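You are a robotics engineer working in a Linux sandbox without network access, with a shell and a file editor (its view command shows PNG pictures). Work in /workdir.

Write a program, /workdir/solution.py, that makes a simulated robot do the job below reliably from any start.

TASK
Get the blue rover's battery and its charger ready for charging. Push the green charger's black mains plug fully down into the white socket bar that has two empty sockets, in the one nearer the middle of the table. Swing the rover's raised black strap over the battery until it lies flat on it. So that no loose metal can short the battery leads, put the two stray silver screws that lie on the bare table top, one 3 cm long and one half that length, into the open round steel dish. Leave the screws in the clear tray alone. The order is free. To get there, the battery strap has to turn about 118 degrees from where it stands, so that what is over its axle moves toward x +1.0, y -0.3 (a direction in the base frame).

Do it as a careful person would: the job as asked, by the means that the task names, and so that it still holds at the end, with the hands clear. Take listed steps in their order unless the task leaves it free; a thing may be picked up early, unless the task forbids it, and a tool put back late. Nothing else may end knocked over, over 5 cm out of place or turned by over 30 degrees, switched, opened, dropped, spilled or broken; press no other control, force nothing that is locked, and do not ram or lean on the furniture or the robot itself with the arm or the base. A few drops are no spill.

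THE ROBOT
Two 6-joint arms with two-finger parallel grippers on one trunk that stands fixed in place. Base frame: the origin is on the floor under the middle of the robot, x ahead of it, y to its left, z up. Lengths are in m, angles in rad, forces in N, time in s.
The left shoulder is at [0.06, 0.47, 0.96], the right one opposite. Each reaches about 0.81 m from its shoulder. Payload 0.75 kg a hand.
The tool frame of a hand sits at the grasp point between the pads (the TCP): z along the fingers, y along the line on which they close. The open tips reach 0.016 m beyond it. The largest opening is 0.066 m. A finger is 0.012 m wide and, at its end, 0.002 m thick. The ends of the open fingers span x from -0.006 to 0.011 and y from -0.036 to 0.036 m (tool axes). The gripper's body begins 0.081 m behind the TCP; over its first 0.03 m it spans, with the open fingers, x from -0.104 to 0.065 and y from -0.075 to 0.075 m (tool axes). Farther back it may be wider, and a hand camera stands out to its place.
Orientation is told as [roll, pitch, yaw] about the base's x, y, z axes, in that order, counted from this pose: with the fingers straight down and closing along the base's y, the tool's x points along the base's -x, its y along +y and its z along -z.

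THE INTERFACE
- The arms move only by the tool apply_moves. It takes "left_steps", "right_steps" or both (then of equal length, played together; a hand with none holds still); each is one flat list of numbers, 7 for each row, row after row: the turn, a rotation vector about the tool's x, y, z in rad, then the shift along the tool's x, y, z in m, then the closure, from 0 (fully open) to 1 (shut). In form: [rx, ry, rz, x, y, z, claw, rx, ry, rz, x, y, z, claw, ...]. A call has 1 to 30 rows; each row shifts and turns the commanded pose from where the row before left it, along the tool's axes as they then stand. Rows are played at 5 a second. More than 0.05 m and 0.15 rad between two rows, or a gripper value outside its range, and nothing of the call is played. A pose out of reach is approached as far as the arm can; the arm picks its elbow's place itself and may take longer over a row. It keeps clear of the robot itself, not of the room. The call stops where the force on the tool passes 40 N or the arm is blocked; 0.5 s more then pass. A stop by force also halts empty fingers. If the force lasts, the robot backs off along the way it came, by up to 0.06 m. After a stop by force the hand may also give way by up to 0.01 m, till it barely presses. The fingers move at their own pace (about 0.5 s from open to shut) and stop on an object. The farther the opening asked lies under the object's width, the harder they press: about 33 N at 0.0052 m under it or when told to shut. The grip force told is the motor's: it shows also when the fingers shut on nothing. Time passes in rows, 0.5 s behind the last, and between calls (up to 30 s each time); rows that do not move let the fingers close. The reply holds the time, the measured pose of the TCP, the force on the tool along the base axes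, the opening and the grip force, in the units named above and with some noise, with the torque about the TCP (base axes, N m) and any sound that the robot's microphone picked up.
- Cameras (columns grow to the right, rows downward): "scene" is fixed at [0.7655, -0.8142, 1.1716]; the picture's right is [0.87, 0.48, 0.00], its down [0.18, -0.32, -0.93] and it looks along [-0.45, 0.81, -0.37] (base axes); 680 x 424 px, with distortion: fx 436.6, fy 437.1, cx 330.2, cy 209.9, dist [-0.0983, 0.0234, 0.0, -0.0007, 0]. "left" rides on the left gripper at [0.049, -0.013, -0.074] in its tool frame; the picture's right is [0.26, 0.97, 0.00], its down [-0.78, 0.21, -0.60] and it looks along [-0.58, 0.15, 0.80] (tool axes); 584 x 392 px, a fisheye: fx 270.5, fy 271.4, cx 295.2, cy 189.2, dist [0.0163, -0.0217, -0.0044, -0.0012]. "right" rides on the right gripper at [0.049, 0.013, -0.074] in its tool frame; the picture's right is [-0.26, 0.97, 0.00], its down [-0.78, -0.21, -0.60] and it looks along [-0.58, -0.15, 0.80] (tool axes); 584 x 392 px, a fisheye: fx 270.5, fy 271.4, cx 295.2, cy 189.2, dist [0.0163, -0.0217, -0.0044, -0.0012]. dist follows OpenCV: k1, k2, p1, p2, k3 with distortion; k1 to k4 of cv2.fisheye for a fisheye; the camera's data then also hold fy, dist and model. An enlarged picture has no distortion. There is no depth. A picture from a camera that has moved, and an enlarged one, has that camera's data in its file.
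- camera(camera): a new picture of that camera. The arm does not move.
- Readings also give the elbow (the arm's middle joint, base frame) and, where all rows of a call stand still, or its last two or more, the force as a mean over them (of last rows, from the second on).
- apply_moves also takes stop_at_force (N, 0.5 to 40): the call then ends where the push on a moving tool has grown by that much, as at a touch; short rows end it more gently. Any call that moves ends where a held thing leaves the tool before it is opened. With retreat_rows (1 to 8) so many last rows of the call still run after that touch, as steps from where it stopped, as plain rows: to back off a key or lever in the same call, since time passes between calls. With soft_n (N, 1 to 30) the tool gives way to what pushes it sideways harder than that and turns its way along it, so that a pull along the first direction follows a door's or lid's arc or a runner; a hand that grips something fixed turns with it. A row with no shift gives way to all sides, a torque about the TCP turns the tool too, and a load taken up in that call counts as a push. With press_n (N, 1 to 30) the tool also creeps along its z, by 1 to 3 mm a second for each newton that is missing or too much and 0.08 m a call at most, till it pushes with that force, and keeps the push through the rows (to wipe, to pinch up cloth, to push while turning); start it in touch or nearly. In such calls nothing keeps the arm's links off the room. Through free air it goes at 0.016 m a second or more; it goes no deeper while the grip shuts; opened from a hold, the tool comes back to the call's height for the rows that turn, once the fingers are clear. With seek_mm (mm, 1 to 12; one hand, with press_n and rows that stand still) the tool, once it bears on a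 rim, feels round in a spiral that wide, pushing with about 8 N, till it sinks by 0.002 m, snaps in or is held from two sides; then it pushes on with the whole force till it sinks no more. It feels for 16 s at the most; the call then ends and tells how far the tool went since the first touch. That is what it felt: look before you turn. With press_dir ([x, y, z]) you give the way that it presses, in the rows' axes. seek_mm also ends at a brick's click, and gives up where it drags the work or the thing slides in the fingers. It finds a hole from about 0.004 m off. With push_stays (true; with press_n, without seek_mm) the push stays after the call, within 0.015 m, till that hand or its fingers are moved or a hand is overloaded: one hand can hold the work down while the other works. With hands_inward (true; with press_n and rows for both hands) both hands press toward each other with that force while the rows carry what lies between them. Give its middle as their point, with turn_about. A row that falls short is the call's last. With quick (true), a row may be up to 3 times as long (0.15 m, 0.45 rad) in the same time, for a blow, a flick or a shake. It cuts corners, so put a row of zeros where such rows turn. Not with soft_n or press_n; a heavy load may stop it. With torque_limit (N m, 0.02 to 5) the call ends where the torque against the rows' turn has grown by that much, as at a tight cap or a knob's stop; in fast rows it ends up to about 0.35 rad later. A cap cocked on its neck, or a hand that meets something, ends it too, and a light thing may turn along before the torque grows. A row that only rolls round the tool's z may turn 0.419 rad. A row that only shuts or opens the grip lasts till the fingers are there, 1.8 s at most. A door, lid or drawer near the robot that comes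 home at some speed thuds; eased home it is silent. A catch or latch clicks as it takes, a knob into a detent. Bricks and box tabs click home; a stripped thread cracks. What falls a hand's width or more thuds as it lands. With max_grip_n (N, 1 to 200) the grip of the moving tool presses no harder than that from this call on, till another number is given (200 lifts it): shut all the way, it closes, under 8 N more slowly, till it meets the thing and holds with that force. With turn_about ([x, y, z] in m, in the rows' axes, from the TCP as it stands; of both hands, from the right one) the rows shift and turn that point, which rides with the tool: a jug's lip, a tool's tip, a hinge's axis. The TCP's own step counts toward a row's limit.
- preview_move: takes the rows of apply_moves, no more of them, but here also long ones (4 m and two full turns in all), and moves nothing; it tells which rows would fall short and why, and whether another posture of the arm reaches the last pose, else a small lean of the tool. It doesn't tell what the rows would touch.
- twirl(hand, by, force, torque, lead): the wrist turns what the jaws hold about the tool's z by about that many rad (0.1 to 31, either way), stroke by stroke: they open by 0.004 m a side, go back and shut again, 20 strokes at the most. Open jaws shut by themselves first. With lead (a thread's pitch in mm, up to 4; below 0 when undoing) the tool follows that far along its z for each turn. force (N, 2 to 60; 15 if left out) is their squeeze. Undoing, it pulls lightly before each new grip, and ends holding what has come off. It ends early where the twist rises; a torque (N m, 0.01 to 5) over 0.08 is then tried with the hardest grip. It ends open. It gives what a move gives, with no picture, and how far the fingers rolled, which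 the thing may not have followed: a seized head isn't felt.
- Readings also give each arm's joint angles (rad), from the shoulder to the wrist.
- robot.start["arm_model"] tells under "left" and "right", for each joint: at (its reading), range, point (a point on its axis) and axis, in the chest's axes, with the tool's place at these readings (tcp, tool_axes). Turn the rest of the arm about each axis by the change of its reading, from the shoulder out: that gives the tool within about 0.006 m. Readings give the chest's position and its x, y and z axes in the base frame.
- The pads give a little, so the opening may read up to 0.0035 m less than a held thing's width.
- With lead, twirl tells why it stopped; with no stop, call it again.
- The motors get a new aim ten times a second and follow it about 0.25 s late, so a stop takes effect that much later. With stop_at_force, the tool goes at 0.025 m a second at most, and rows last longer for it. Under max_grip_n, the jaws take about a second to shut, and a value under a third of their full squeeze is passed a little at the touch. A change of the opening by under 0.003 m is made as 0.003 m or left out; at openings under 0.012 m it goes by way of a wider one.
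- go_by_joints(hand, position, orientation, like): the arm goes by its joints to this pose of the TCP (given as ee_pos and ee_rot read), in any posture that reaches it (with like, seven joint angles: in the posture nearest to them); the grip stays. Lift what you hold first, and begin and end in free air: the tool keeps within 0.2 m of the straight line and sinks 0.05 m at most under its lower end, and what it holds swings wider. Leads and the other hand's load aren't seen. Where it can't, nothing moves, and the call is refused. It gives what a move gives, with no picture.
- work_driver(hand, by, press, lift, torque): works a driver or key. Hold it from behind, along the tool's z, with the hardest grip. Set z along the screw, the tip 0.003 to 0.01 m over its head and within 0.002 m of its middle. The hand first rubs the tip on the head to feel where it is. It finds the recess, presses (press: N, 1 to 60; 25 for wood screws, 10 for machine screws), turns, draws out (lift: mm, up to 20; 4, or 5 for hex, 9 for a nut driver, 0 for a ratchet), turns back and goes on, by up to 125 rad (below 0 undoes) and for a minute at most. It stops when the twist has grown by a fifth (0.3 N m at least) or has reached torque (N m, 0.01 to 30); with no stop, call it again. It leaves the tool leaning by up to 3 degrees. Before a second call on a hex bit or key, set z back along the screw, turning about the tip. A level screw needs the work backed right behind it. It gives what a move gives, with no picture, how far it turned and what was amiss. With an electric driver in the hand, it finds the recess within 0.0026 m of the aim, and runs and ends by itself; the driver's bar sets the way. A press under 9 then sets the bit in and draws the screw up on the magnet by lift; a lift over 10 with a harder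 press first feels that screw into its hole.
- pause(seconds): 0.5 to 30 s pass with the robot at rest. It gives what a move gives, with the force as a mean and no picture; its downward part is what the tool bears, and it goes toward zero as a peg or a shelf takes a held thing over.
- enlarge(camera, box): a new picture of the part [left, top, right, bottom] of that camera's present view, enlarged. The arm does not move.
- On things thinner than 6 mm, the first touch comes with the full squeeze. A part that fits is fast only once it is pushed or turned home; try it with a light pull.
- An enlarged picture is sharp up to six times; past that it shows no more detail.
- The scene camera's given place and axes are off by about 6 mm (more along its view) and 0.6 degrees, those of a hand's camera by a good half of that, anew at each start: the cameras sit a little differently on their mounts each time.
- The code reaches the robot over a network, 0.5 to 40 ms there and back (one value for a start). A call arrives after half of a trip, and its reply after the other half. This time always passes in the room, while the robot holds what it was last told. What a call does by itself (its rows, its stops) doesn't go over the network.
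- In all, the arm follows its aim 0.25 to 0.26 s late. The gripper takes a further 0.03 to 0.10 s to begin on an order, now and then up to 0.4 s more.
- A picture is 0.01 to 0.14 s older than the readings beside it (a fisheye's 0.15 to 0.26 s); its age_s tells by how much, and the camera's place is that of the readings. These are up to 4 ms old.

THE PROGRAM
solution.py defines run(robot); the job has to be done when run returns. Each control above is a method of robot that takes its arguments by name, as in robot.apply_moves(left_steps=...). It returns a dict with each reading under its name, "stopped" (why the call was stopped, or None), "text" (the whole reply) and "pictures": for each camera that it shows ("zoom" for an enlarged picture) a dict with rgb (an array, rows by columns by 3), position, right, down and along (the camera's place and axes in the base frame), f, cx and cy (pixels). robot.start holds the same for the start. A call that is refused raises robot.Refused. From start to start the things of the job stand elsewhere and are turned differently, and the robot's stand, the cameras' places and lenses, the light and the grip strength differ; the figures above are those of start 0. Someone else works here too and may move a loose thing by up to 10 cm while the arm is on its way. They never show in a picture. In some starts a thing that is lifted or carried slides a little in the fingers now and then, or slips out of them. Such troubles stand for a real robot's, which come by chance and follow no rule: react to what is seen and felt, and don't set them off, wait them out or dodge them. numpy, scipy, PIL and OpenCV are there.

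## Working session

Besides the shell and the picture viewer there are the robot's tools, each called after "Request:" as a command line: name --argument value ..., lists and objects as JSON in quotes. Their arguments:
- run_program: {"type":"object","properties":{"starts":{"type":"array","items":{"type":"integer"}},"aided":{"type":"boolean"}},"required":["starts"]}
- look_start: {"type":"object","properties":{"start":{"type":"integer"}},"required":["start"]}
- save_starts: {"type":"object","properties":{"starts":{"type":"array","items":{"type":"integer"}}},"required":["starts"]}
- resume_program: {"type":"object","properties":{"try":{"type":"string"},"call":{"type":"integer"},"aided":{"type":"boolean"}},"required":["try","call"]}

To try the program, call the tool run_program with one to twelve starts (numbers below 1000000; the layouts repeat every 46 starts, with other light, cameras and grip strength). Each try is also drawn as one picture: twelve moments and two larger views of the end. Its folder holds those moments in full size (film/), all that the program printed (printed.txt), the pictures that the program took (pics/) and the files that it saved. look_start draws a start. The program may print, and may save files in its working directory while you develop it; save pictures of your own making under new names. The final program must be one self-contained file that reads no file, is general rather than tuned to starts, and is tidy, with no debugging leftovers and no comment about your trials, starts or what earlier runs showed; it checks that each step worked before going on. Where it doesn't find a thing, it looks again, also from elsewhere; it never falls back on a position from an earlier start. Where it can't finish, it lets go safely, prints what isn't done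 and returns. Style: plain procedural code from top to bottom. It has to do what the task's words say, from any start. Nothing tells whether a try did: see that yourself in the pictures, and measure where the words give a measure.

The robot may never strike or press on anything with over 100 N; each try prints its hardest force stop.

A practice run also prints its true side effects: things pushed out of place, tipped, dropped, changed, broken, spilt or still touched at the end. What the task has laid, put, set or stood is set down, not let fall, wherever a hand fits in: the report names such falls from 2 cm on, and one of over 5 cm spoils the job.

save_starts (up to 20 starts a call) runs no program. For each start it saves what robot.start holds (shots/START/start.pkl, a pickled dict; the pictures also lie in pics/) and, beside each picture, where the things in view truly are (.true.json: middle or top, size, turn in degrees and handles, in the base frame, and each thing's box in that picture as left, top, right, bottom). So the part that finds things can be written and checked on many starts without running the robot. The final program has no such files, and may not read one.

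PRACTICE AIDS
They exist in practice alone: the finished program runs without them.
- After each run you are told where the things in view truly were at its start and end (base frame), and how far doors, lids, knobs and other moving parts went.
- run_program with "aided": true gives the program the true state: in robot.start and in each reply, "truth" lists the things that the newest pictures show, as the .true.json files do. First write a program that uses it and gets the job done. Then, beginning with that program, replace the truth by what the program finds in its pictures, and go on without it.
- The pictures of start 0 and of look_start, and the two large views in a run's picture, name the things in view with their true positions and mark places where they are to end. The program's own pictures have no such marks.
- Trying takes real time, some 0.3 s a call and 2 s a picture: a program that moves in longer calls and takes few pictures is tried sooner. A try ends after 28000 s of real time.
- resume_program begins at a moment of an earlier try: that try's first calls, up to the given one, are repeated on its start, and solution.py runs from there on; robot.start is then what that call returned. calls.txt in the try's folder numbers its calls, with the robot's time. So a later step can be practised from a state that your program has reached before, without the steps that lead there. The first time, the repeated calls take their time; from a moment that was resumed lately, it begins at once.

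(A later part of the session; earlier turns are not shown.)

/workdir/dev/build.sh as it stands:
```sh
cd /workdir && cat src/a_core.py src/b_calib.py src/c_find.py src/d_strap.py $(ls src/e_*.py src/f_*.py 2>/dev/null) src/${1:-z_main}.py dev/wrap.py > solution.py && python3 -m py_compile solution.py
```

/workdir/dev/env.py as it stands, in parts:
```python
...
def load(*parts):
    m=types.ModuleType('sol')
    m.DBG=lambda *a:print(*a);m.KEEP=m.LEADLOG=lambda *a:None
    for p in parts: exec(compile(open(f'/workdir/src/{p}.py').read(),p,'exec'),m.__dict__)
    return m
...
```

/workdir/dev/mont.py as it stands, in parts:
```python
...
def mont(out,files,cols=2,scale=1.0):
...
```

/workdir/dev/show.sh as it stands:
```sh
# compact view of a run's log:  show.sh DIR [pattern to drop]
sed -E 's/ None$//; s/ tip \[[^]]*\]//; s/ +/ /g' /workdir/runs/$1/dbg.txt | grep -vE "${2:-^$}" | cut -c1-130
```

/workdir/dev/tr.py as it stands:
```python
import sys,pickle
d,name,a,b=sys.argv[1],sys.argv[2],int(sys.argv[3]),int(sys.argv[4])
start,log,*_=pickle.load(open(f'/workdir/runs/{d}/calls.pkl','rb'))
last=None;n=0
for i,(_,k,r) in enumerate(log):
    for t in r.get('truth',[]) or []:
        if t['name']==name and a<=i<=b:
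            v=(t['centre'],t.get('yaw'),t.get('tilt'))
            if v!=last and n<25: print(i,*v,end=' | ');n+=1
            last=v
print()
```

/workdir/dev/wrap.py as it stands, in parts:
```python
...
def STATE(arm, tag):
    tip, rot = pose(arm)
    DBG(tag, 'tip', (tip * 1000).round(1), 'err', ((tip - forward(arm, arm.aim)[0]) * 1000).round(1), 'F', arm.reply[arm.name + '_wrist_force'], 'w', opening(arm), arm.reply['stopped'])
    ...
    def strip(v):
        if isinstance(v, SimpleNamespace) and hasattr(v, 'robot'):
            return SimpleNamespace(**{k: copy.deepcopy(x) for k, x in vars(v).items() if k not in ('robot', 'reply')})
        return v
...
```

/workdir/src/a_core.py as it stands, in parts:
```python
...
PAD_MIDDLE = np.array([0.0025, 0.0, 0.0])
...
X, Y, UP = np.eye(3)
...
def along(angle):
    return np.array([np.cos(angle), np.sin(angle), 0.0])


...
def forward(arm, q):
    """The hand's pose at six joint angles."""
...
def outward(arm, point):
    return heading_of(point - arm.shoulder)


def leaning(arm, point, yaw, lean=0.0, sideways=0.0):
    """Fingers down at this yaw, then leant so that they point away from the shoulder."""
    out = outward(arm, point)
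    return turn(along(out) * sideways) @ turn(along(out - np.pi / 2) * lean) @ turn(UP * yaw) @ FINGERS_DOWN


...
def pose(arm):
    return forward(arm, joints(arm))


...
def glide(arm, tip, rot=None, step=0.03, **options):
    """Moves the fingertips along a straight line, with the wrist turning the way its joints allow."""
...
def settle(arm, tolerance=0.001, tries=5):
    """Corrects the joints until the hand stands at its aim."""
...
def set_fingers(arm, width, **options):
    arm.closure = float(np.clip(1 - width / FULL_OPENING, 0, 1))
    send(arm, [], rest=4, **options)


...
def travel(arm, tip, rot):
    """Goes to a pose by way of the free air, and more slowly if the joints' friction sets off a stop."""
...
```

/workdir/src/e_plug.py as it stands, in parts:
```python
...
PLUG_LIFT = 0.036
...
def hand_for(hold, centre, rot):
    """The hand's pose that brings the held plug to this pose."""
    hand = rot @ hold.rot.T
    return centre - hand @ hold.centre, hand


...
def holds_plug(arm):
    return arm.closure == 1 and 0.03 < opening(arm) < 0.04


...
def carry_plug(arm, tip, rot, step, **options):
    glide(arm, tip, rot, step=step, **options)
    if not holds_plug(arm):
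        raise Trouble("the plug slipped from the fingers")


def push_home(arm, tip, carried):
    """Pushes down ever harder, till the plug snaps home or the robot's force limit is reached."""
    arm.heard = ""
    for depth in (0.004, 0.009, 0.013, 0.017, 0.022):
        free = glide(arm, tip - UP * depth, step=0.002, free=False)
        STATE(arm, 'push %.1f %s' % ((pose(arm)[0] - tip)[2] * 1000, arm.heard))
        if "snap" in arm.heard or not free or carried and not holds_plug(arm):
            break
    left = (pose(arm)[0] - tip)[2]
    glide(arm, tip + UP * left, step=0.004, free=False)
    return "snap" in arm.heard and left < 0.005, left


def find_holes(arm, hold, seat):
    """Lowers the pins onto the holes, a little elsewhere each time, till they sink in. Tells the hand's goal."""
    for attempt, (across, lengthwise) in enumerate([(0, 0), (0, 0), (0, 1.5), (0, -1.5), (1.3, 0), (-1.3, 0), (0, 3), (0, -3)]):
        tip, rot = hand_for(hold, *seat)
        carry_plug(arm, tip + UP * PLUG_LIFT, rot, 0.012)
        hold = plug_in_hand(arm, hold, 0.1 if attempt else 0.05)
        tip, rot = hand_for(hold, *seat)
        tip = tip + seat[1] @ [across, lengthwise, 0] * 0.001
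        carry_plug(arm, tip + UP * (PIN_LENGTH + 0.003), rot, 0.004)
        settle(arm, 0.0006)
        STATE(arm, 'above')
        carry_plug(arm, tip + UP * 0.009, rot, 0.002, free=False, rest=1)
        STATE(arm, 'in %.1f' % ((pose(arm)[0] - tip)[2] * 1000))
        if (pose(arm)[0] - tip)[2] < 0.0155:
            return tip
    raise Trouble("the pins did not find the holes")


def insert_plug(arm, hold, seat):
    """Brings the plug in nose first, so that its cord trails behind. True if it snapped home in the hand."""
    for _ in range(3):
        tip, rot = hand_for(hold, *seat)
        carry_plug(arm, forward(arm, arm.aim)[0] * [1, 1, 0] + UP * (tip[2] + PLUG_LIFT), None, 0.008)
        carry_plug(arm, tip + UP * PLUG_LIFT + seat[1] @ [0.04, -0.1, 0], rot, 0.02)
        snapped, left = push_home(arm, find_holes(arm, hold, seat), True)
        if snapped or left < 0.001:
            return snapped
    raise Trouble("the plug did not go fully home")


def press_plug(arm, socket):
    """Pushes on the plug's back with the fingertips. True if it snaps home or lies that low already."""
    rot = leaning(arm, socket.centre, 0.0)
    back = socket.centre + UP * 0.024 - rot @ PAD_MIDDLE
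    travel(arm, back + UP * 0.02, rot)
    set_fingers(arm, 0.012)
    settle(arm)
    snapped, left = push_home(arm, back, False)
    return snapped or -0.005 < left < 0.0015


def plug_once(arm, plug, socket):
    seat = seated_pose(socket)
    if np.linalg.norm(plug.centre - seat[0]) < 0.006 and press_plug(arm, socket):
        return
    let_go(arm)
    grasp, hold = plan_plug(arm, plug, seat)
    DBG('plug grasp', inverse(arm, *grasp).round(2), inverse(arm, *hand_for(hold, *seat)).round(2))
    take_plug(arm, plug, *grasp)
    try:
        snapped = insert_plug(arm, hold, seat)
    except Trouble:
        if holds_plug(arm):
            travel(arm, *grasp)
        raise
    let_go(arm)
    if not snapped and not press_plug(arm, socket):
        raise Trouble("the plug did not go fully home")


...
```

```bash
cd /workdir && for d in 015_start24 015_start18 015_start5 015_start7 015_start10 014_start1 014_start12 014_start8; do echo == $d; sed -E 's/ None$//; s/ tip \[[^]]*\]//; s/ +/ /g' runs/$d/dbg.txt | grep -E "push|above| in [0-9]|stop" | cut -c1-110; done
```

```text
== 015_start24
129 above err [0.6 0.7 0.5] F [-0.5, 0.8, -12.6] w 0.0349
130 in 11.9 err [ 0.4 -0.4 2.9] F [0.3, -0.5, 11.9] w 0.0349
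131 push 3.4 err [ 0.6 -0.1 7.4] F [-5.5, -2.4, 25.0] w 0.0349
132 push -1.1 snap err [ 1.1 -0.4 7.9] F [-5.8, -3.2, 27.0] w 0.0349
== 015_start18
127 above err [-0. -0.7 -0.5] F [0.8, -0.1, 4.0] w 0.0353
128 in 10.7 err [-0.1 0.5 1.7] F [1.0, -0.5, 8.2] w 0.0353
129 push 2.2 err [0.4 0.2 6.2] F [-3.1, -3.2, 21.6] w 0.0353
130 push 0.1 err [1. 0. 9.1] F [-7.1, -6.0, 31.2] w 0.0353
131 push -3.8 snap err [1.2 0. 9.2] F [-6.3, -5.1, 28.4] w 0.0353
241 stop stopped in row 4 (right hand): the held thing left the tool; the commanded pose is now the measured o
241 soft err [0. 0. 0.] F [13.5, 10.6, 1.4] w 0.0 stopped in row 4 (right hand): the held thing left the tool;
== 015_start5
123 above err [-0.9 1.5 0.3] F [1.4, 1.3, 3.6] w 0.0351
124 in 11.9 err [1. 0. 2.9] F [2.4, 0.6, 11.5] w 0.0351
125 push 3.5 err [ 1.3 -0.1 7.5] F [-4.4, -3.6, 23.9] w 0.0351
126 push -1.1 snap err [ 1.1 -0.3 7.9] F [-3.9, -2.7, 27.5] w 0.0351
== 015_start7
125 above err [1.7 1.1 1. ] F [-0.6, -1.4, -8.7] w 0.0351
126 in 11.4 err [ 0. -0.4 2.4] F [1.1, -1.0, 11.8] w 0.0351
127 push 3.1 err [ 0.7 -0.3 7.1] F [-4.1, -3.4, 25.9] w 0.0351
128 push -1.7 snap err [ 1.2 -0.1 7.3] F [-2.8, -3.3, 27.6] w 0.0351
192 stop stopped in row 1 (right hand): the force on the tool passed its limit at 40 N (the readings are from 
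192 shut 0.2 err [0. 0. 0.] F [3.4, 1.8, 2.8] w 0.0051 stopped in row 1 (right hand): the force on the tool pa
== 015_start10
198 above err [0.5 0.4 0.1] F [-9.3, -4.2, 1.2] w 0.0353
199 in 15.9 err [2.5 2.8 6.9] F [-0.2, 0.9, 22.5] w 0.0352
208 above err [ 1.4 0.4 -0.3] F [-7.8, -1.5, 2.3] w 0.0351
209 in 10.3 err [-0.5 -1. 1.3] F [1.3, 0.4, 12.0] w 0.0351
210 push 2.5 err [ 0.7 -0.8 6.5] F [-2.1, -2.6, 21.0] w 0.0351
211 push -3.1 snap err [ 1.5 -0.5 5.9] F [0.5, 0.2, 22.6] w 0.0351
== 014_start1
128 above err [-0.4 0.9 0.3] F [-11.7, -5.2, 1.0] w 0.035
129 in 10.6 err [ 0.8 -0.5 1.6] F [-0.7, -2.1, 12.2] w 0.035
130 push 2.6 err [ 1. -0.6 6.6] F [-2.0, -3.5, 22.0] w 0.035
131 push 1.3 err [ 1.6 -0.5 10.3] F [-6.2, -5.8, 28.2] w 0.035
132 push -2.9 snap err [ 1.8 -0.4 10.1] F [-6.2, -6.1, 29.8] w 0.035
== 014_start12
126 above err [0.1 0.1 0. ] F [-11.1, -3.6, 1.0] w 0.0351
127 in 12.2 err [-0.5 -0.7 3.2] F [0.2, 1.9, 13.7] w 0.0351
128 push 4.8 err [-0.1 -0.5 8.8] F [-5.3, -0.6, 24.3] w 0.0351
129 push 3.8 err [ 0.8 -0.6 12.8] F [-8.9, -3.0, 34.1] w 0.0351
130 push 0.0 snap err [ 0.6 -0.5 13. ] F [-10.4, -3.7, 34.1] w 0.0351
== 014_start8
128 above err [ 1.2 0.7 -0.2] F [-1.6, -2.8, -10.6] w 0.035
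129 in 12.5 err [-0.1 0.1 3.5] F [-0.7, -1.0, 11.8] w 0.035
130 push 4.1 err [ 0.1 -0. 8.1] F [-1.1, -1.7, 24.0] w 0.035
131 push 3.4 err [ 1. -0.1 12.4] F [-6.6, -6.6, 30.8] w 0.035
132 push -0.9 snap err [ 0.9 0. 12.1] F [-5.6, -4.8, 32.4] w 0.035
```

```bash
cd /workdir && ls runs/015_start7 | head -20; sed -E 's/ None$//; s/ +/ /g' runs/015_start7/dbg.txt | sed -n '/^18[0-9] /,/^196 /p' | cut -c1-200 | head -40; cat dev/body.py; cat dev/mkres.py
```

```text
calls.pkl
calls.txt
dbg.txt
film
film.png
pics
printed.txt
solution.py
183 over screw tip [ 489.9 -187.5 753.5] err [1.3 1.2 1.5] F [4.9, 4.2, 5.2] w 0.0133
184 over screw tip [ 489.1 -189. 748.7] err [1. 0. 0.7] F [3.8, 3.7, 5.4] w 0.0133
185 over screw tip [ 487.3 -190.1 744.2] err [-0.4 -0.8 -0.8] F [-0.7, -0.2, 4.5] w 0.0133
186 touch 2.2 tip [ 488.6 -191. 742.2] err [ 1.2 -1.5 0.2] F [2.6, 1.2, 5.3] w 0.0133
187 touch 1.0 tip [ 488.6 -191. 741. ] err [ 1.5 -1.3 1. ] F [4.3, 2.8, 4.8] w 0.0133
188 touch -0.1 tip [ 488.7 -191. 739.9] err [ 1.9 -1.1 1.9] F [9.9, 6.4, 10.1] w 0.0133
189 touch -0.1 tip [ 489.1 -190.8 739.9] err [ 2.5 -0.8 3.9] F [8.6, 6.1, 12.2] w 0.014
190 true short screw [0.496, -0.193, 0.742] 113.0 6
191 soft tip [ 486.7 -191.8 739.9] err [ 0.1 -1.8 3.9] F [-0.1, 0.9, 13.3] w 0.0082
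192 stop stopped in row 1 (right hand): the force on the tool passed its limit at 40 N (the readings are from after the
192 shut 0.2 tip [ 486.7 -191.7 740.2] err [0. 0. 0.] F [3.4, 1.8, 2.8] w 0.0051 stopped in row 1 (right hand): the force on the tool passed its limit at 40 N (the readings are from after the stop); t
193 true short screw [0.495, -0.193, 0.742] 118.0 12
194 lifted tip [ 488.9 -189.1 785.8] err [1.8 0.6 3.8] F [-2.8, -2.1, -9.3] w 0.0047
198 dish [ 0.571 -0.255 0.763] 0.6152
199 in dish tip [ 575.7 -243.3 762.3] err [3.5 2.3 6.6] F [5.5, 2.3, 4.4] w 0.0047
210 dish [ 0.572 -0.254 0.763] 0.8191
210 filled 99.0
219 screw long screw [ 0.5137 -0.0796 0.742 ] 30 0.7026 0.7153
219 grasp skew 0 pitch -5 roll 0 over -0.1075 [ 0.72 1.1 0.77 -0.02 1.18 0.2 ]
223 screw long screw [ 0.5132 -0.0796 0.742 ] 30 0.7421 0.7421
229 over screw tip [514.6 -78.4 750.1] err [-3.7 -2. -2.7] F [-8.9, -7.3, 3.5] w 0.0133
230 over screw tip [514.6 -77.6 746.8] err [-3.3 -0.8 -2. ] F [-18.9, -16.4, 4.0] w 0.0133
231 over screw tip [518.2 -75.3 746.5] err [0.6 1.8 0.7] F [-2.7, -1.8, 3.8] w 0.0133
232 touch 2.1 tip [518.1 -76.6 742.9] err [0.8 0.8 0.1] F [2.4, 4.0, 4.2] w 0.0133
233 touch 0.9 tip [518.1 -76.4 741.7] err [1.1 1.2 0.9] F [8.1, 7.7, 3.2] w 0.0133
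234 touch 0.1 tip [518.2 -76.7 740.9] err [1.4 1.1 2.1] F [19.6, 18.3, 7.2] w 0.0133
235 touch 0.1 tip [518.2 -76.7 740.9] err [1.6 1.3 4.1] F [16.8, 17.0, 9.1] w 0.0133
236 true long screw [0.521, -0.081, 0.742] -150.0 3
237 soft tip [518.7 -77.9 741.1] err [2.2 0.1 4.3] F [2.8, 1.4, 6.6] w 0.0047
238 shut 0.7 tip [518.7 -77.9 741.1] err [2.2 0.1 4.3] F [2.0, 1.3, 7.3] w 0.0043
239 true long screw [0.521, -0.082, 0.742] -151.0 3
240 lifted tip [515.8 -79.9 781.2] err [ 0.7 -1.2 -1.2] F [-1.3, -2.8, -8.0] w 0.0043
243 dish [ 0.57 -0.255 0.763] 0.5723
244 in dish tip [ 579.5 -259.6 757.4] err [2.1 0.8 1.7] F [1.5, 1.0, 4.9] w 0.0043
254 dish [ 0.573 -0.254 0.763] 0.8083
254 filled 253.4375
def run(robot):
    arm, socket = restored(robot)
    let_go(arm)
    print(press_plug(arm, socket))
    SCENE(arm, socket.centre, 'battery charger plug')
    let_go(arm)
    print(open('dbg.txt').read())
"""mkres.py TRY body.py : builds solution.py that restores the right arm's calibration of that try"""
import sys,pickle,numpy as np,os
start,log,truth,kept,lead=pickle.load(open(f'/workdir/runs/{sys.argv[1]}/calls.pkl','rb'))
_,_,shots,arm,socket=[k for k in kept if k[0]=='tour'][0]
r=lambda a:'np.array(%r)'%np.array(a).tolist()
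src=open('/workdir/src/z_main.py').read().split('def run(')[0]+f'''
def restored(robot):
    start = robot.start
    arm = SimpleNamespace(robot=robot, name="right", side=1, reply=start, closure=0.0, offset={r(arm.offset)},
                          heading=np.ones(6), extra_lead={r(arm.extra_lead)}, in_step=False, heard="")
    arm.shoulder = {r(arm.shoulder)}
    arm.mount = {r(arm.mount[0])}, {r(arm.mount[1])}
    arm.sent = read_pose(arm)
    arm.aim = joints(arm)
    arm.closure = 1.0 if start["right_gripper_force"] > 5 else 1 - opening(arm) / FULL_OPENING
    pictures = start.setdefault("pictures", {{}})
    for name in ("right", "scene"):
        pictures[name] = robot.camera(camera=name)["pictures"][name]
    return arm, SimpleNamespace(centre={r(socket.centre)}, row={r(socket.row)})
'''+open(sys.argv[2]).read()
open('/workdir/src/z_res.py','w').write(src)
os.system('sh /workdir/dev/build.sh z_res')
```

```bash
cd /workdir && for d in 016_start28 017_start28; do echo == $d; sh dev/show.sh $d | head -30; done; sh dev/show.sh 015_start28 | grep -E "push|above| in [0-9]|stop|TROUB" | head -60
```

```text
== 016_start28
3 true battery charger plug [0.352, -0.31, 0.786] 90.0 1
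7 true battery charger plug [0.352, -0.31, 0.786] 90.0 1
11 true battery charger plug [0.352, -0.31, 0.786] 90.0 1
== 017_start28
12 push 4.2 err [ 1.5 -0.1 8.2] F [-2.0, -1.4, 30.1] w 0.0126
13 push 0.2 snap err [1.6 0.2 9.2] F [-4.9, -3.1, 32.7] w 0.0126
15 true battery charger plug [0.352, -0.31, 0.782] 90.0 0
114 stop stopped in row 9 (right hand): the held thing left the tool; the commanded pose is now the measured one
114 TROUBLE the plug slipped from the fingers
171 above err [-0.5 0.2 0.1] F [0.5, -2.6, 6.5] w 0.0352
172 in 12.5 err [ 1.4 -0.4 3.5] F [0.6, -0.3, 16.6] w 0.0352
173 push 5.3 err [ 1.2 -0.7 9.3] F [-2.6, -5.7, 32.2] w 0.0352
174 stop stopped in row 4 (right hand): the force on the tool passed its limit at 40 N (the readings are from after the
174 push 3.6 err [0. 0. 0.] F [1.2, 2.9, 5.4] w 0.0352 stopped in row 4 (right hand): the force on the tool passed its limit at 40
186 above err [-0.8 0.7 -0. ] F [8.7, 6.1, -6.1] w 0.0352
187 in 12.4 err [ 1.1 -0.5 3.4] F [0.9, -0.9, 15.8] w 0.0352
188 push 5.6 err [ 1.2 -0.6 9.6] F [-6.8, -4.1, 32.4] w 0.0352
189 stop stopped in row 4 (right hand): the force on the tool passed its limit at 40 N (the readings are from after the
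189 push 5.0 err [0. 0. 0.] F [1.1, 3.1, 3.8] w 0.0352 stopped in row 4 (right hand): the force on the tool passed its limit at 40
201 above err [1.9 2.8 1.5] F [-9.3, -3.7, 0.9] w 0.0352
202 in 12.5 err [ 0.9 -0.1 3.5] F [0.3, -2.0, 12.9] w 0.0352
203 push 5.4 err [ 1. -0.4 9.4] F [-5.4, -6.4, 31.5] w 0.0352
204 stop stopped in row 4 (right hand): the force on the tool passed its limit at 40 N (the readings are from after the
204 push 4.6 err [0. 0. 0.] F [1.2, 1.6, 6.4] w 0.0352 stopped in row 4 (right hand): the force on the tool passed its limit at 40
209 TROUBLE the plug did not go fully home
252 above err [-0.4 0.6 0.1] F [-5.6, -5.8, 2.8] w 0.0366
253 in 17.6 err [3.1 4.6 8.6] F [-5.8, -0.4, 18.7] w 0.0352
259 above err [-0. 0.1 -0.3] F [-1.8, -3.5, 4.6] w 0.0352
260 in 19.6 err [ 6.1 3.5 10.6] F [-4.7, 0.7, 22.4] w 0.0352
269 above err [ 0. -0.5 -0.3] F [-4.2, -2.8, 2.8] w 0.0352
270 in 12.9 err [0.8 0.5 3.9] F [-1.1, 1.9, 12.1] w 0.0352
271 push 4.5 err [2.1 0.3 8.5] F [-14.7, -5.3, 25.9] w 0.0352
272 stop stopped in row 6 (right hand): the force on the tool passed its limit at 40 N (the readings are from after the
272 push 4.3 err [0. 0. 0.] F [-0.4, 2.2, 1.2] w 0.0352 stopped in row 6 (right hand): the force on the tool passed its limit at 4
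284 above err [0.6 1.2 2.1] F [-2.0, -0.2, 4.8] w 0.0352
285 in 19.6 err [ 5.9 2.9 10.6] F [-4.3, -1.6, 20.4] w 0.0352
294 above err [0.7 1.1 1.7] F [-2.9, -0.2, 3.8] w 0.0352
295 in 19.8 err [ 5.9 2.6 10.8] F [-4.6, -1.1, 19.5] w 0.0352
304 above err [1.4 0.9 3. ] F [-0.5, 1.2, 6.5] w 0.0352
305 in 19.6 err [ 5.9 2.4 10.6] F [-6.2, 0.2, 20.9] w 0.0352
314 above err [0.2 0.3 1.2] F [-2.3, 0.6, 3.2] w 0.0352
315 in 19.6 err [ 5.9 2.5 10.6] F [-6.5, -0.9, 21.4] w 0.0352
324 above err [1.6 0.4 1.8] F [1.7, 1.8, 5.1] w 0.0352
325 in 19.7 err [ 6.7 1.4 10.7] F [-3.4, 1.6, 18.5] w 0.0352
334 above err [1.6 0.2 2. ] F [1.5, 2.6, 3.9] w 0.0352
335 in 19.7 err [ 6.3 1.4 10.7] F [-2.5, 1.2, 18.7] w 0.0352
344 above err [ 1.3 -0.2 1.9] F [0.1, 2.4, 5.3] w 0.0352
345 in 13.9 err [2.8 0.1 4.9] F [-2.6, 1.6, 9.8] w 0.0352
346 push 5.4 err [3. 0.3 9.4] F [-12.9, -3.9, 24.4] w 0.0352
347 stop stopped in row 9 (right hand): the force on the tool passed its limit at 40 N (the readings are from after the
347 push 4.8 err [0. 0. 0.] F [-3.9, 3.2, 9.3] w 0.0352 stopped in row 9 (right hand): the force on the tool passed its limit at 4
359 above err [1.1 1.1 2.4] F [-0.6, 2.5, 3.2] w 0.0352
360 in 19.1 err [ 6.3 3.5 10.1] F [-3.7, -1.4, 16.2] w 0.0352
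369 above err [1. 0.8 1. ] F [-3.0, 1.6, 3.2] w 0.0352
370 in 19.6 err [ 6.3 2.4 10.6] F [-6.5, -2.7, 17.8] w 0.0352
379 above err [0.8 0.4 1. ] F [-2.4, 0.0, 2.2] w 0.0352
380 in 19.5 err [ 6.9 2.4 10.5] F [-4.4, 0.2, 17.2] w 0.0352
389 above err [ 1.4 -0.2 2.6] F [-0.1, 1.0, 5.2] w 0.0352
390 in 19.4 err [ 6.4 1.6 10.4] F [-7.1, -2.6, 18.8] w 0.0352
399 above err [1. 0.2 2. ] F [-1.0, -0.5, 3.5] w 0.0352
400 in 19.5 err [ 5.8 2.2 10.5] F [-5.4, -3.0, 20.2] w 0.0352
409 above err [1.1 1. 2.6] F [0.7, 2.0, 4.2] w 0.0352
410 in 19.6 err [ 5.5 2.5 10.6] F [-3.4, -1.3, 15.9] w 0.0352
419 above err [1.5 0.5 2.8] F [1.3, 3.0, 2.9] w 0.0352
420 in 17.8 err [3.7 0.7 8.8] F [-10.5, -3.5, 19.4] w 0.0352
429 above err [ 1. -0.1 3.1] F [-3.6, -5.3, 3.8] w 0.0352
430 in 19.7 err [ 5.1 1.3 10.7] F [-6.0, -4.0, 16.8] w 0.0352
```

```bash
cd /workdir && sed -E 's/ None$//; s/ +/ /g' runs/015_start18/dbg.txt | grep -E "grasp|touch|true|soft|shut|lifted|TROUB|level|screw (long|short)" | cut -c1-150 | tail -62
```

```text
104 plug grasp [0.57 0.97 0.94 0.04 1.21 1.18] [0.46 0.3 2.12 0. 0.73 0.47]
177 screw long screw [ 0.5842 -0.1041 0.742 ] 306 0.6232 0.6584
177 grasp skew 45 pitch -22 roll 0 over -0.0941 [ 0.7 1.15 0.72 -0.35 1.03 0.99]
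182 screw long screw [ 0.5842 -0.1041 0.742 ] 306 0.7326 0.7326
191 touch -0.0 tip [ 590.3 -106. 743.1] err [-0.4 -1.2 -2. ] F [1.6, 1.2, 3.2] w 0.0227
192 touch -2.0 tip [ 590.1 -106. 741.2] err [-0.4 -0.9 -2. ] F [-9.8, -8.5, 5.6] w 0.0227
193 touch -2.8 tip [ 590.4 -105.9 740.3] err [ 0.2 -0.7 -0.8] F [6.9, 5.8, 5.8] w 0.023
194 touch -2.9 tip [ 590.5 -105.8 740.2] err [ 0.5 -0.4 1.1] F [-2.6, -1.8, 8.2] w 0.023
195 touch -2.9 tip [ 590.5 -105.7 740.2] err [ 0.8 -0.1 3.1] F [-6.3, -4.5, 9.1] w 0.023
196 touch -3.0 tip [ 590.6 -105.5 740.2] err [1.1 0.2 5. ] F [6.5, 5.9, 10.9] w 0.0235
197 true long screw [0.57, -0.094, 0.742] 123.0 3
198 soft tip [ 590.5 -106.7 740. ] err [ 1. -1. 4.9] F [-4.0, -1.5, 12.8] w 0.0207
199 shut -2.3 tip [ 591.9 -105.8 740.1] err [ 2.5 -0.1 5. ] F [4.0, 3.5, 9.1] w 0.0
200 true long screw [0.581, -0.088, 0.742] -179.0 120
201 lifted tip [ 580.1 -104.2 782.5] err [-1.9 -0.4 -2. ] F [15.6, 12.9, -7.9] w 0.0
201 TROUBLE the long screw was not gripped
221 screw long screw [ 0.5952 -0.0976 0.742 ] 0 0.7407 0.7923
221 grasp skew 11 pitch -22 roll 0 over -0.1139 [ 0.66 1.13 0.76 -0.22 0.9 0.57]
225 screw long screw [ 0.5952 -0.0966 0.742 ] 0 0.8715 0.8715
234 touch -0.3 tip [600.8 -95.7 742.8] err [-0.8 0. -2.3] F [6.8, 6.4, 3.4] w 0.0154
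235 touch -2.4 tip [600.4 -96.4 740.7] err [-1. -0.5 -2.4] F [-2.9, -2.2, 4.1] w 0.0154
236 touch -2.5 tip [600.6 -96.2 740.6] err [-0.6 -0.2 -0.5] F [-5.8, -4.3, 5.4] w 0.0154
237 touch -2.5 tip [601.3 -95.5 740.6] err [0.4 0.7 1.5] F [3.7, 3.3, 3.8] w 0.0154
238 touch -2.9 tip [601.4 -95.5 740.2] err [0.7 0.9 3.1] F [2.0, 1.3, 6.0] w 0.0154
239 touch -2.9 tip [601.5 -95.5 740.2] err [1.1 1.1 5.1] F [-1.7, -1.5, 9.6] w 0.0157
240 true long screw [0.581, -0.088, 0.742] -179.0 120
241 soft tip [604.4 -95.2 743.6] err [0. 0. 0.] F [13.5, 10.6, 1.4] w 0.0 stopped in row 4 (right hand): the held thing left the tool; the commanded p
242 shut 1.2 tip [604.3 -95. 743.7] err [-0.1 0.2 0.2] F [-13.0, -9.2, 0.7] w 0.0
243 true long screw [0.584, -0.086, 0.742] -173.0 120
244 lifted tip [598.1 -98.8 791. ] err [ 5. -1.3 6.5] F [23.3, 17.7, -7.1] w 0.0
244 TROUBLE the long screw was not gripped
265 screw long screw [ 0.5992 -0.0961 0.742 ] 6 0.6981 0.7791
265 grasp skew 22 pitch -22 roll 0 over -0.0855 [ 0.62 1.11 0.79 -0.06 0.84 0.15]
271 screw long screw [ 0.5977 -0.0961 0.742 ] 6 0.8033 0.8033
278 touch 2.6 tip [604.4 -94. 745.7] err [ 0.1 -1.1 0.6] F [-9.3, -6.4, 6.4] w 0.0171
279 touch 2.0 tip [604.6 -93.5 745.1] err [ 0.6 -0.4 2. ] F [-3.5, -2.6, 6.1] w 0.0171
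280 touch -0.4 tip [604.7 -93.1 742.8] err [0.9 0.1 1.6] F [-5.5, -4.1, 5.2] w 0.0171
281 touch -1.3 tip [605.2 -93. 741.8] err [1.7 0.4 2.7] F [3.6, 2.0, 4.3] w 0.0171
282 touch -3.1 tip [605. -92.8 740. ] err [1.7 0.8 2.9] F [3.6, 1.2, 6.8] w 0.0171
283 touch -3.2 tip [605.1 -92.8 739.9] err [2.1 0.9 4.8] F [5.3, 3.6, 9.5] w 0.0171
284 true long screw [0.584, -0.086, 0.742] -173.0 120
285 soft tip [607.2 -94.3 740. ] err [ 4.2 -0.6 4.8] F [9.3, 4.3, 6.4] w 0.0036
286 shut -2.5 tip [607.3 -94.2 740. ] err [ 4.3 -0.4 4.9] F [8.2, 3.7, 6.8] w 0.0036
287 true long screw [0.59, -0.086, 0.742] -151.0 177
288 lifted tip [597.9 -96.1 786.3] err [1.3 1.1 1.8] F [23.3, 16.9, -7.5] w 0.0036
311 screw short screw [ 0.5946 -0.0858 0.742 ] 84 0.0988 0.1
320 screw short screw [ 0.6566 -0.0217 0.742 ] 354 0.0959 0.1708
329 screw short screw [ 0.5941 -0.0857 0.742 ] 84 0.1323 0.101
338 screw short screw [ 0.6482 -0.0151 0.742 ] 288 0.0889 0.164
347 screw short screw [ 0.5696 -0.2491 0.742 ] 216 0.2083 0.2495
356 screw short screw [ 0.4329 -0.3828 0.742 ] 276 0.6566 0.7177
356 grasp skew -90 pitch 0 roll 0 over -0.0011 [ 0.23 0.52 1.96 -0. 0.67 0.12]
362 screw short screw [ 0.4319 -0.3838 0.742 ] 282 0.7918 0.7918
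368 touch 2.2 tip [ 435. -382.9 742.2] err [-0.2 0. 0.2] F [0.6, 0.5, 6.0] w 0.0238
369 touch -0.2 tip [ 434.9 -383.2 739.8] err [-0.1 -0.2 -0.2] F [1.0, 0.9, 6.5] w 0.0238
370 touch -1.8 tip [ 434.9 -383.3 738.2] err [ 0.3 -0.2 0.2] F [-0.6, 0.1, 7.5] w 0.0238
371 touch -1.9 tip [ 435.2 -383.4 738.1] err [ 0.8 -0.2 2.1] F [3.8, 0.7, 14.9] w 0.0238
372 true short screw [0.42, -0.377, 0.742] 101.0 6
373 soft tip [ 435.1 -384.5 738.1] err [ 0.8 -1.4 2.1] F [2.4, -1.5, 14.2] w 0.0216
374 shut -1.8 tip [ 435.3 -384.4 738.2] err [ 1. -1.2 2.2] F [-5.5, -3.0, 13.1] w 0.0129
375 true short screw [0.421, -0.378, 0.745] 98.0 8
376 lifted tip [ 433.9 -383.6 781. ] err [-1. -0.6 -1. ] F [-0.9, -0.2, -9.7] w 0.0129
```

```bash
cd /workdir && cat > dev/grasps.py <<'E'
import sys,re
for d in sys.argv[1:]:
    cur=None
    for l in open(f'/workdir/runs/{d}/dbg.txt'):
        w=l.split()
        if len(w)<2: continue
        if w[1]=='screw': last=(w[2], re.findall(r'\[(.*?)\]',l)[0].split()[:2], l.split(']')[1].split()[0])
        if w[1]=='grasp': cur=[d,w[0],*last,' '.join(w[2:8])]; touch=None
        if w[1]=='touch': touch=w[2]; w0=re.findall(r' w ([\d.]+)',l)[0]; fz=re.findall(r'F \[(.*?)\]',l)[0].split(',')[2]
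        if w[1]=='soft': soft=re.findall(r' w ([\d.]+)',l)[0]
        if w[1]=='shut': shut=re.findall(r' w ([\d.]+)',l)[0]; sh=w[2]
        if w[1]=='lifted': print(*cur,'| touch',touch,'Fz',fz,'w',w0,soft,shut,'h',sh,'->',re.findall(r' w ([\d.]+)',l)[0])
        if w[1]=='TROUBLE': print('   ',l.strip())
E
python3 dev/grasps.py 013_start0 013_start1 013_start15 014_start1 014_start12 014_start24 014_start8 015_start10 015_start18 015_start24 015_start28 015_start5 015_start7 2>&1 | tr -d "'[]," | cut -c1-170
```

```text
Traceback (most recent call last):
  File "/workdir/dev/grasps.py" line 12 in <module>
    if w1==lifted: print(*cur| touchtouchFzfzww0softshuthsh->re.findall(r w (\d.+)l)0)
                       ~~~~~^^^^^^^^^^^^^^^^^^^^^^^^^^^^^^^^^^^^^^^^^^^^^^^^^^^^^^^^^^^^^^^^^^^^^^^^^^^^^^^^^^^^^^^^^^^
TypeError: Value after * must be an iterable not NoneType
```

```bash
cd /workdir && python3 dev/grasps.py 014_start1 014_start12 014_start24 014_start8 015_start10 015_start18 015_start24 015_start28 015_start5 015_start7 2>&1 | tr -d "'[]," | cut -c1-170
```

```text
014_start1 178 short 0.5473 -0.3216 336 skew 0 pitch 0 roll 0 | touch -1.1 Fz  12.8 w 0.0129 0.0056 0.0048 h -1.2 -> 0.0048
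014_start1 223 long 0.6043 -0.0817 96 skew -34 pitch -28 roll 0 | touch -1.2 Fz  9.6 w 0.0196 0.0042 0.0034 h -0.2 -> 0.0034
014_start12 176 short 0.6135 -0.318 348 skew 0 pitch 0 roll 0 | touch -1.0 Fz  10.0 w 0.0132 0.0051 0.0043 h -1.2 -> 0.0043
014_start12 221 long 0.6724 -0.1653 132 skew 43 pitch -31 roll 5 | touch -0.3 Fz  7.8 w 0.0213 0.0041 0.0035 h 0.9 -> 0.0035
014_start24 177 long 0.632 -0.1481 312 skew 40 pitch -28 roll 0 | touch 1.3 Fz  10.6 w 0.0216 0.0198 0.0043 h 2.1 -> 0.0043
    202 TROUBLE a screw slipped from the fingers
014_start24 238 long 0.5985 -0.0995 66 skew -11 pitch -22 roll 0 | touch 1.4 Fz  7.8 w 0.0151 0.005 0.005 h 2.1 -> 0.004
014_start24 299 short 0.416 -0.3714 264 skew -37 pitch -31 roll -5 | touch 1.0 Fz  13.8 w 0.0194 0.0036 0.0029 h 1.9 -> 0.0
    320 TROUBLE the short screw was not gripped
014_start24 342 short 0.4155 -0.3784 252 skew -57 pitch 20 roll 0 | touch 0.5 Fz  11.3 w 0.0288 0.018 0.0 h 3.0 -> 0.0
    360 TROUBLE the short screw was not gripped
014_start8 178 long 0.554 0.0171 228 skew 0 pitch -34 roll 0 | touch 0.4 Fz  10.4 w 0.0132 0.004 0.004 h 1.2 -> 0.004
014_start8 224 short 0.4188 -0.2774 240 skew 0 pitch 22 roll 0 | touch -0.3 Fz  9.1 w 0.0125 0.005 0.0046 h 0.5 -> 0.0043
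    132 TROUBLE the plug was not found
015_start10 257 short 0.5266 -0.3021 54 skew 0 pitch 0 roll 0 | touch -1.5 Fz  11.3 w 0.0131 0.0054 0.0044 h -1.2 -> 0.0044
015_start10 304 long 0.6344 -0.1934 276 skew -28 pitch -22 roll 0 | touch -1.0 Fz  10.2 w 0.0196 0.0037 0.0037 h -0.6 -> 0.0036
015_start18 177 long 0.5842 -0.1041 306 skew 45 pitch -22 roll 0 | touch -3.0 Fz  10.9 w 0.0235 0.0207 0.0 h -2.3 -> 0.0
    201 TROUBLE the long screw was not gripped
015_start18 221 long 0.5952 -0.0976 0 skew 11 pitch -22 roll 0 | touch -2.9 Fz  9.6 w 0.0157 0.0 0.0 h 1.2 -> 0.0
    244 TROUBLE the long screw was not gripped
015_start18 265 long 0.5992 -0.0961 6 skew 22 pitch -22 roll 0 | touch -3.2 Fz  9.5 w 0.0171 0.0036 0.0036 h -2.5 -> 0.0036
015_start18 356 short 0.4329 -0.3828 276 skew -90 pitch 0 roll 0 | touch -1.9 Fz  14.9 w 0.0238 0.0216 0.0129 h -1.8 -> 0.0129
015_start24 178 long 0.6304 -0.1487 312 skew 40 pitch -28 roll 0 | touch 0.8 Fz  7.9 w 0.022 0.0007 0.0007 h 4.8 -> 0.0
    200 TROUBLE the long screw was not gripped
015_start24 220 long 0.6374 -0.1472 354 skew 11 pitch -25 roll 0 | touch 0.3 Fz  10.5 w 0.0151 0.0122 0.0036 h 1.6 -> 0.0032
015_start24 302 short 0.4146 -0.3717 264 skew -90 pitch 14 roll 0 | touch 0.0 Fz  15.4 w 0.0245 0.0234 0.013 h 0.4 -> 0.013
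    114 TROUBLE the plug slipped from the fingers
    209 TROUBLE the plug did not go fully home
    434 TROUBLE the pins did not find the holes
    552 TROUBLE the plug did not go fully home
    726 TROUBLE the plug did not go fully home
015_start28 835 short 0.5104 -0.2954 318 skew 0 pitch 0 roll 0 | touch 1.7 Fz  11.4 w 0.0137 0.0111 0.0048 h 1.6 -> 0.0048
015_start28 876 long 0.5751 -0.1337 348 skew 0 pitch -14 roll 0 | touch 2.3 Fz  8.9 w 0.0129 0.0092 0.0044 h 2.8 -> 0.0044
015_start5 172 short 0.5938 -0.34 180 skew 0 pitch 0 roll 0 | touch 0.1 Fz  10.4 w 0.0126 0.0055 0.0055 h 0.2 -> 0.0055
015_start5 217 long 0.6262 -0.062 186 skew 17 pitch -37 roll 0 | touch -0.3 Fz  8.5 w 0.0164 0.0038 0.0032 h 1.1 -> 0.0032
015_start7 174 short 0.4888 -0.1922 294 skew 0 pitch 0 roll 0 | touch -0.1 Fz  12.2 w 0.014 0.0082 0.0051 h 0.2 -> 0.0047
015_start7 219 long 0.5137 -0.0796 30 skew 0 pitch -5 roll 0 | touch 0.1 Fz  9.1 w 0.0133 0.0047 0.0043 h 0.7 -> 0.0043
```

```bash
cd /workdir && ls runs/015_start18/pics | awk 'NR>0' | tail -70 | tr '\n' ' '; cat dev/mont.py; grep -nE "^ *(23[3-9]|24[0-4]) " runs/015_start18/calls.txt | cut -c1-200
```

```text
288_zoom.json 288_zoom.png 291_zoom.json 291_zoom.png 294_zoom.json 294_zoom.png 298_zoom.json 298_zoom.png 301_zoom.json 301_zoom.png 307_zoom.json 307_zoom.png 321_zoom.json 321_zoom.png 324_zoom.json 324_zoom.png 328_right.json 328_right.png 337_zoom.json 337_zoom.png 340_zoom.json 340_zoom.png 343_zoom.json 343_zoom.png 346_zoom.json 346_zoom.png 349_zoom.json 349_zoom.png 353_zoom.json 353_zoom.png 356_zoom.json 356_zoom.png 359_zoom.json 359_zoom.png 362_zoom.json 362_zoom.png 365_zoom.json 365_zoom.png 369_zoom.json 369_zoom.png 372_zoom.json 372_zoom.png 375_zoom.json 375_zoom.png 378_zoom.json 378_zoom.png 381_zoom.json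 381_zoom.png 384_zoom.json 384_zoom.png 388_zoom.json 388_zoom.png 391_zoom.json 391_zoom.png 394_zoom.json 394_zoom.png 397_zoom.json 397_zoom.png 403_zoom.json 403_zoom.png 414_zoom.json 414_zoom.png 417_zoom.json 417_zoom.png 422_right.json 422_right.png 431_zoom.json 431_zoom.png 434_zoom.json 434_zoom.png import sys
from PIL import Image, ImageDraw
def mont(out,files,cols=2,scale=1.0):
    ims=[Image.open(f).convert('RGB') for f in files]
    if scale!=1: ims=[i.resize((int(i.width*scale),int(i.height*scale)),Image.LANCZOS) for i in ims]
    w=max(i.width for i in ims);h=max(i.height for i in ims)
    rows=(len(ims)+cols-1)//cols
    m=Image.new('RGB',(w*cols,h*rows))
    d=ImageDraw.Draw(m)
    for k,i in enumerate(ims):
        m.paste(i,(w*(k%cols),h*(k//cols)))
        d.text((w*(k%cols)+2,h*(k//cols)+2),'/'.join(files[k].split('/')[-3::2]),fill=(0,255,0))
    m.save(out)
if __name__=='__main__':
    mont(sys.argv[1],sys.argv[4:],int(sys.argv[2]),float(sys.argv[3]))
233:233 369.4 s apply_moves
234:234 370.4 s apply_moves
235:235 371.1 s apply_moves
236:236 371.9 s apply_moves
237:237 372.6 s apply_moves
238:238 373.4 s apply_moves
239:239 374.1 s apply_moves
240:240 374.1 s enlarge
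241:241 376.4 s apply_moves
242:242 377.7 s apply_moves
243:243 377.7 s enlarge
244:244 380.1 s apply_moves
```

```bash
cd /workdir && python3 - <<'E'
import json,glob
fs=[f for f in sorted(glob.glob('runs/015_start18/pics/*_zoom.json')) if json.load(open(f))['position'][2]>1.1 and json.load(open(f))['position'][1]<-0.7]
print([f.split('/')[-1] for f in fs])
import sys; sys.path.insert(0,'dev')
from mont import mont
mont('dev/a.png',[f.replace('.json','.png') for f in fs[:6]],2,0.7)
E
```

```text
['228_zoom.json', '231_zoom.json', '274_zoom.json', '277_zoom.json', '321_zoom.json', '324_zoom.json', '414_zoom.json', '417_zoom.json']
```

View /workdir/dev/a.png

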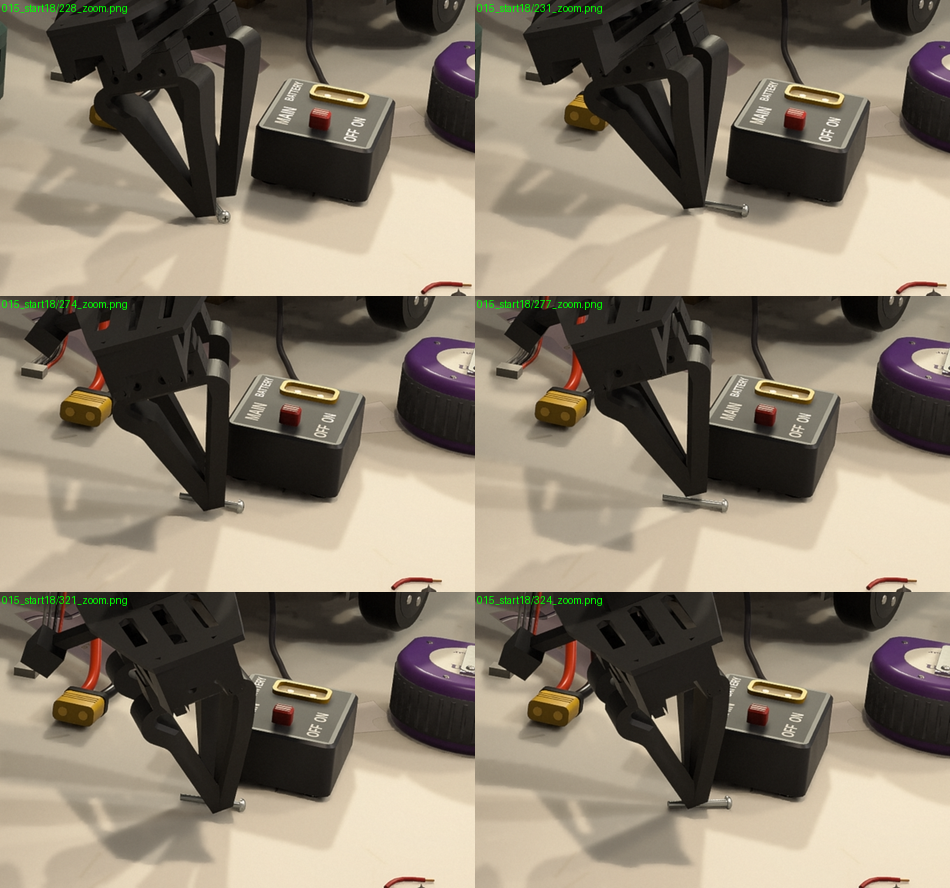

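```bash
cd /workdir && python3 - <<'E'
import re
s=open('src/e_plug.py').read()
a=s.index('def push_home('); b=s.index('def find_holes(')
s=s[:a]+'''def push_home(arm, tip, carried):
    """Pushes down ever harder. Tells if the plug snapped home, and how far the hand stayed above its goal.

    The soft arm strays outward as it pushes, so its aim leans inward. A held plug tends to jam, and is pushed less hard.
    """
    arm.heard = ""
    inward = -along(outward(arm, tip))
    for depth in np.arange(0.003, 0.025, 0.003):
        free = glide(arm, tip - UP * depth + inward * 0.35 * (depth + 0.003), step=0.002, free=False)
        STATE(arm, 'push %.1f %s' % ((pose(arm)[0] - tip)[2] * 1000, arm.heard))
        push = np.linalg.norm(arm.reply[arm.name + "_wrist_force"])
        if "snap" in arm.heard or not free or carried and (push > 31 or not holds_plug(arm)):
            break
    left = (pose(arm)[0] - tip)[2]
    glide(arm, tip + UP * left, step=0.004, free=False)
    return "snap" in arm.heard and left < 0.005, left


'''+s[b:]
a=s.index('def insert_plug('); b=s.index('def plug_once(')
s=s[:a]+'''def insert_plug(arm, hold, seat):
    """Brings the plug in nose first, so that its cord trails behind. True if it snapped home in the hand."""
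    tip, rot = hand_for(hold, *seat)
    carry_plug(arm, forward(arm, arm.aim)[0] * [1, 1, 0] + UP * (tip[2] + PLUG_LIFT), None, 0.008)
    carry_plug(arm, tip + UP * PLUG_LIFT + seat[1] @ [0.04, -0.1, 0], rot, 0.02)
    return push_home(arm, find_holes(arm, hold, seat), True)[0]


def press_plug(arm, socket):
    """Pushes on the plug's back with the fingertips. True if it snaps home or lies that low already."""
    rot = leaning(arm, socket.centre, 0.0)
    for shift in (0.0, 0.004, -0.004):
        back = socket.centre + UP * 0.024 + np.cross(UP, socket.row) * shift - rot @ PAD_MIDDLE
        travel(arm, back + UP * 0.02, rot)
        set_fingers(arm, 0.012)
        settle(arm)
        snapped, left = push_home(arm, back, False)
        if snapped or left < 0.0015:
            return left > -0.006
    return False


'''+s[b:]
open('src/e_plug.py','w').write(s)
E
sed -n '/^def restored/,$p' src/z_res.py | cut -c1-150 | head -5; sh dev/show.sh 015_start18 | grep -nE "^1(6[0-9]|7[0-8]) " | head; sh dev/show.sh 015_start24 | grep -E "^1(6[0-9]|7[0-9]) " | head; python3 dev/tr.py 015_start24 'long screw' 170 178 | tail -1
```

```text
def restored(robot):
    start = robot.start
    arm = SimpleNamespace(robot=robot, name="right", side=1, reply=start, closure=0.0, offset=np.array([3.551504873930056e-07, -0.0077503797706379015,
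                          heading=np.ones(6), extra_lead=np.array([[0.0009850888762548806, -0.00916440976677303, -0.01430378240948275, 0.0024423904021
    arm.shoulder = np.array([0.0601, -0.4699, 0.96])
16:168 dish [ 0.606 -0.284 0.763] 0.7645
17:177 screw long screw [ 0.5842 -0.1041 0.742 ] 306 0.6232 0.6584
18:177 grasp skew 45 pitch -22 roll 0 over -0.0941 [ 0.7 1.15 0.72 -0.35 1.03 0.99]
169 dish [ 0.573 -0.243 0.763] 0.8305
178 screw long screw [ 0.6304 -0.1487 0.742 ] 312 0.5637 0.6112
178 grasp skew 40 pitch -28 roll 0 over -0.0224 [ 0.61 1.14 0.77 -0.43 0.9 0.97]
170 [0.63, -0.155, 0.742] 129.0 3 | 
```

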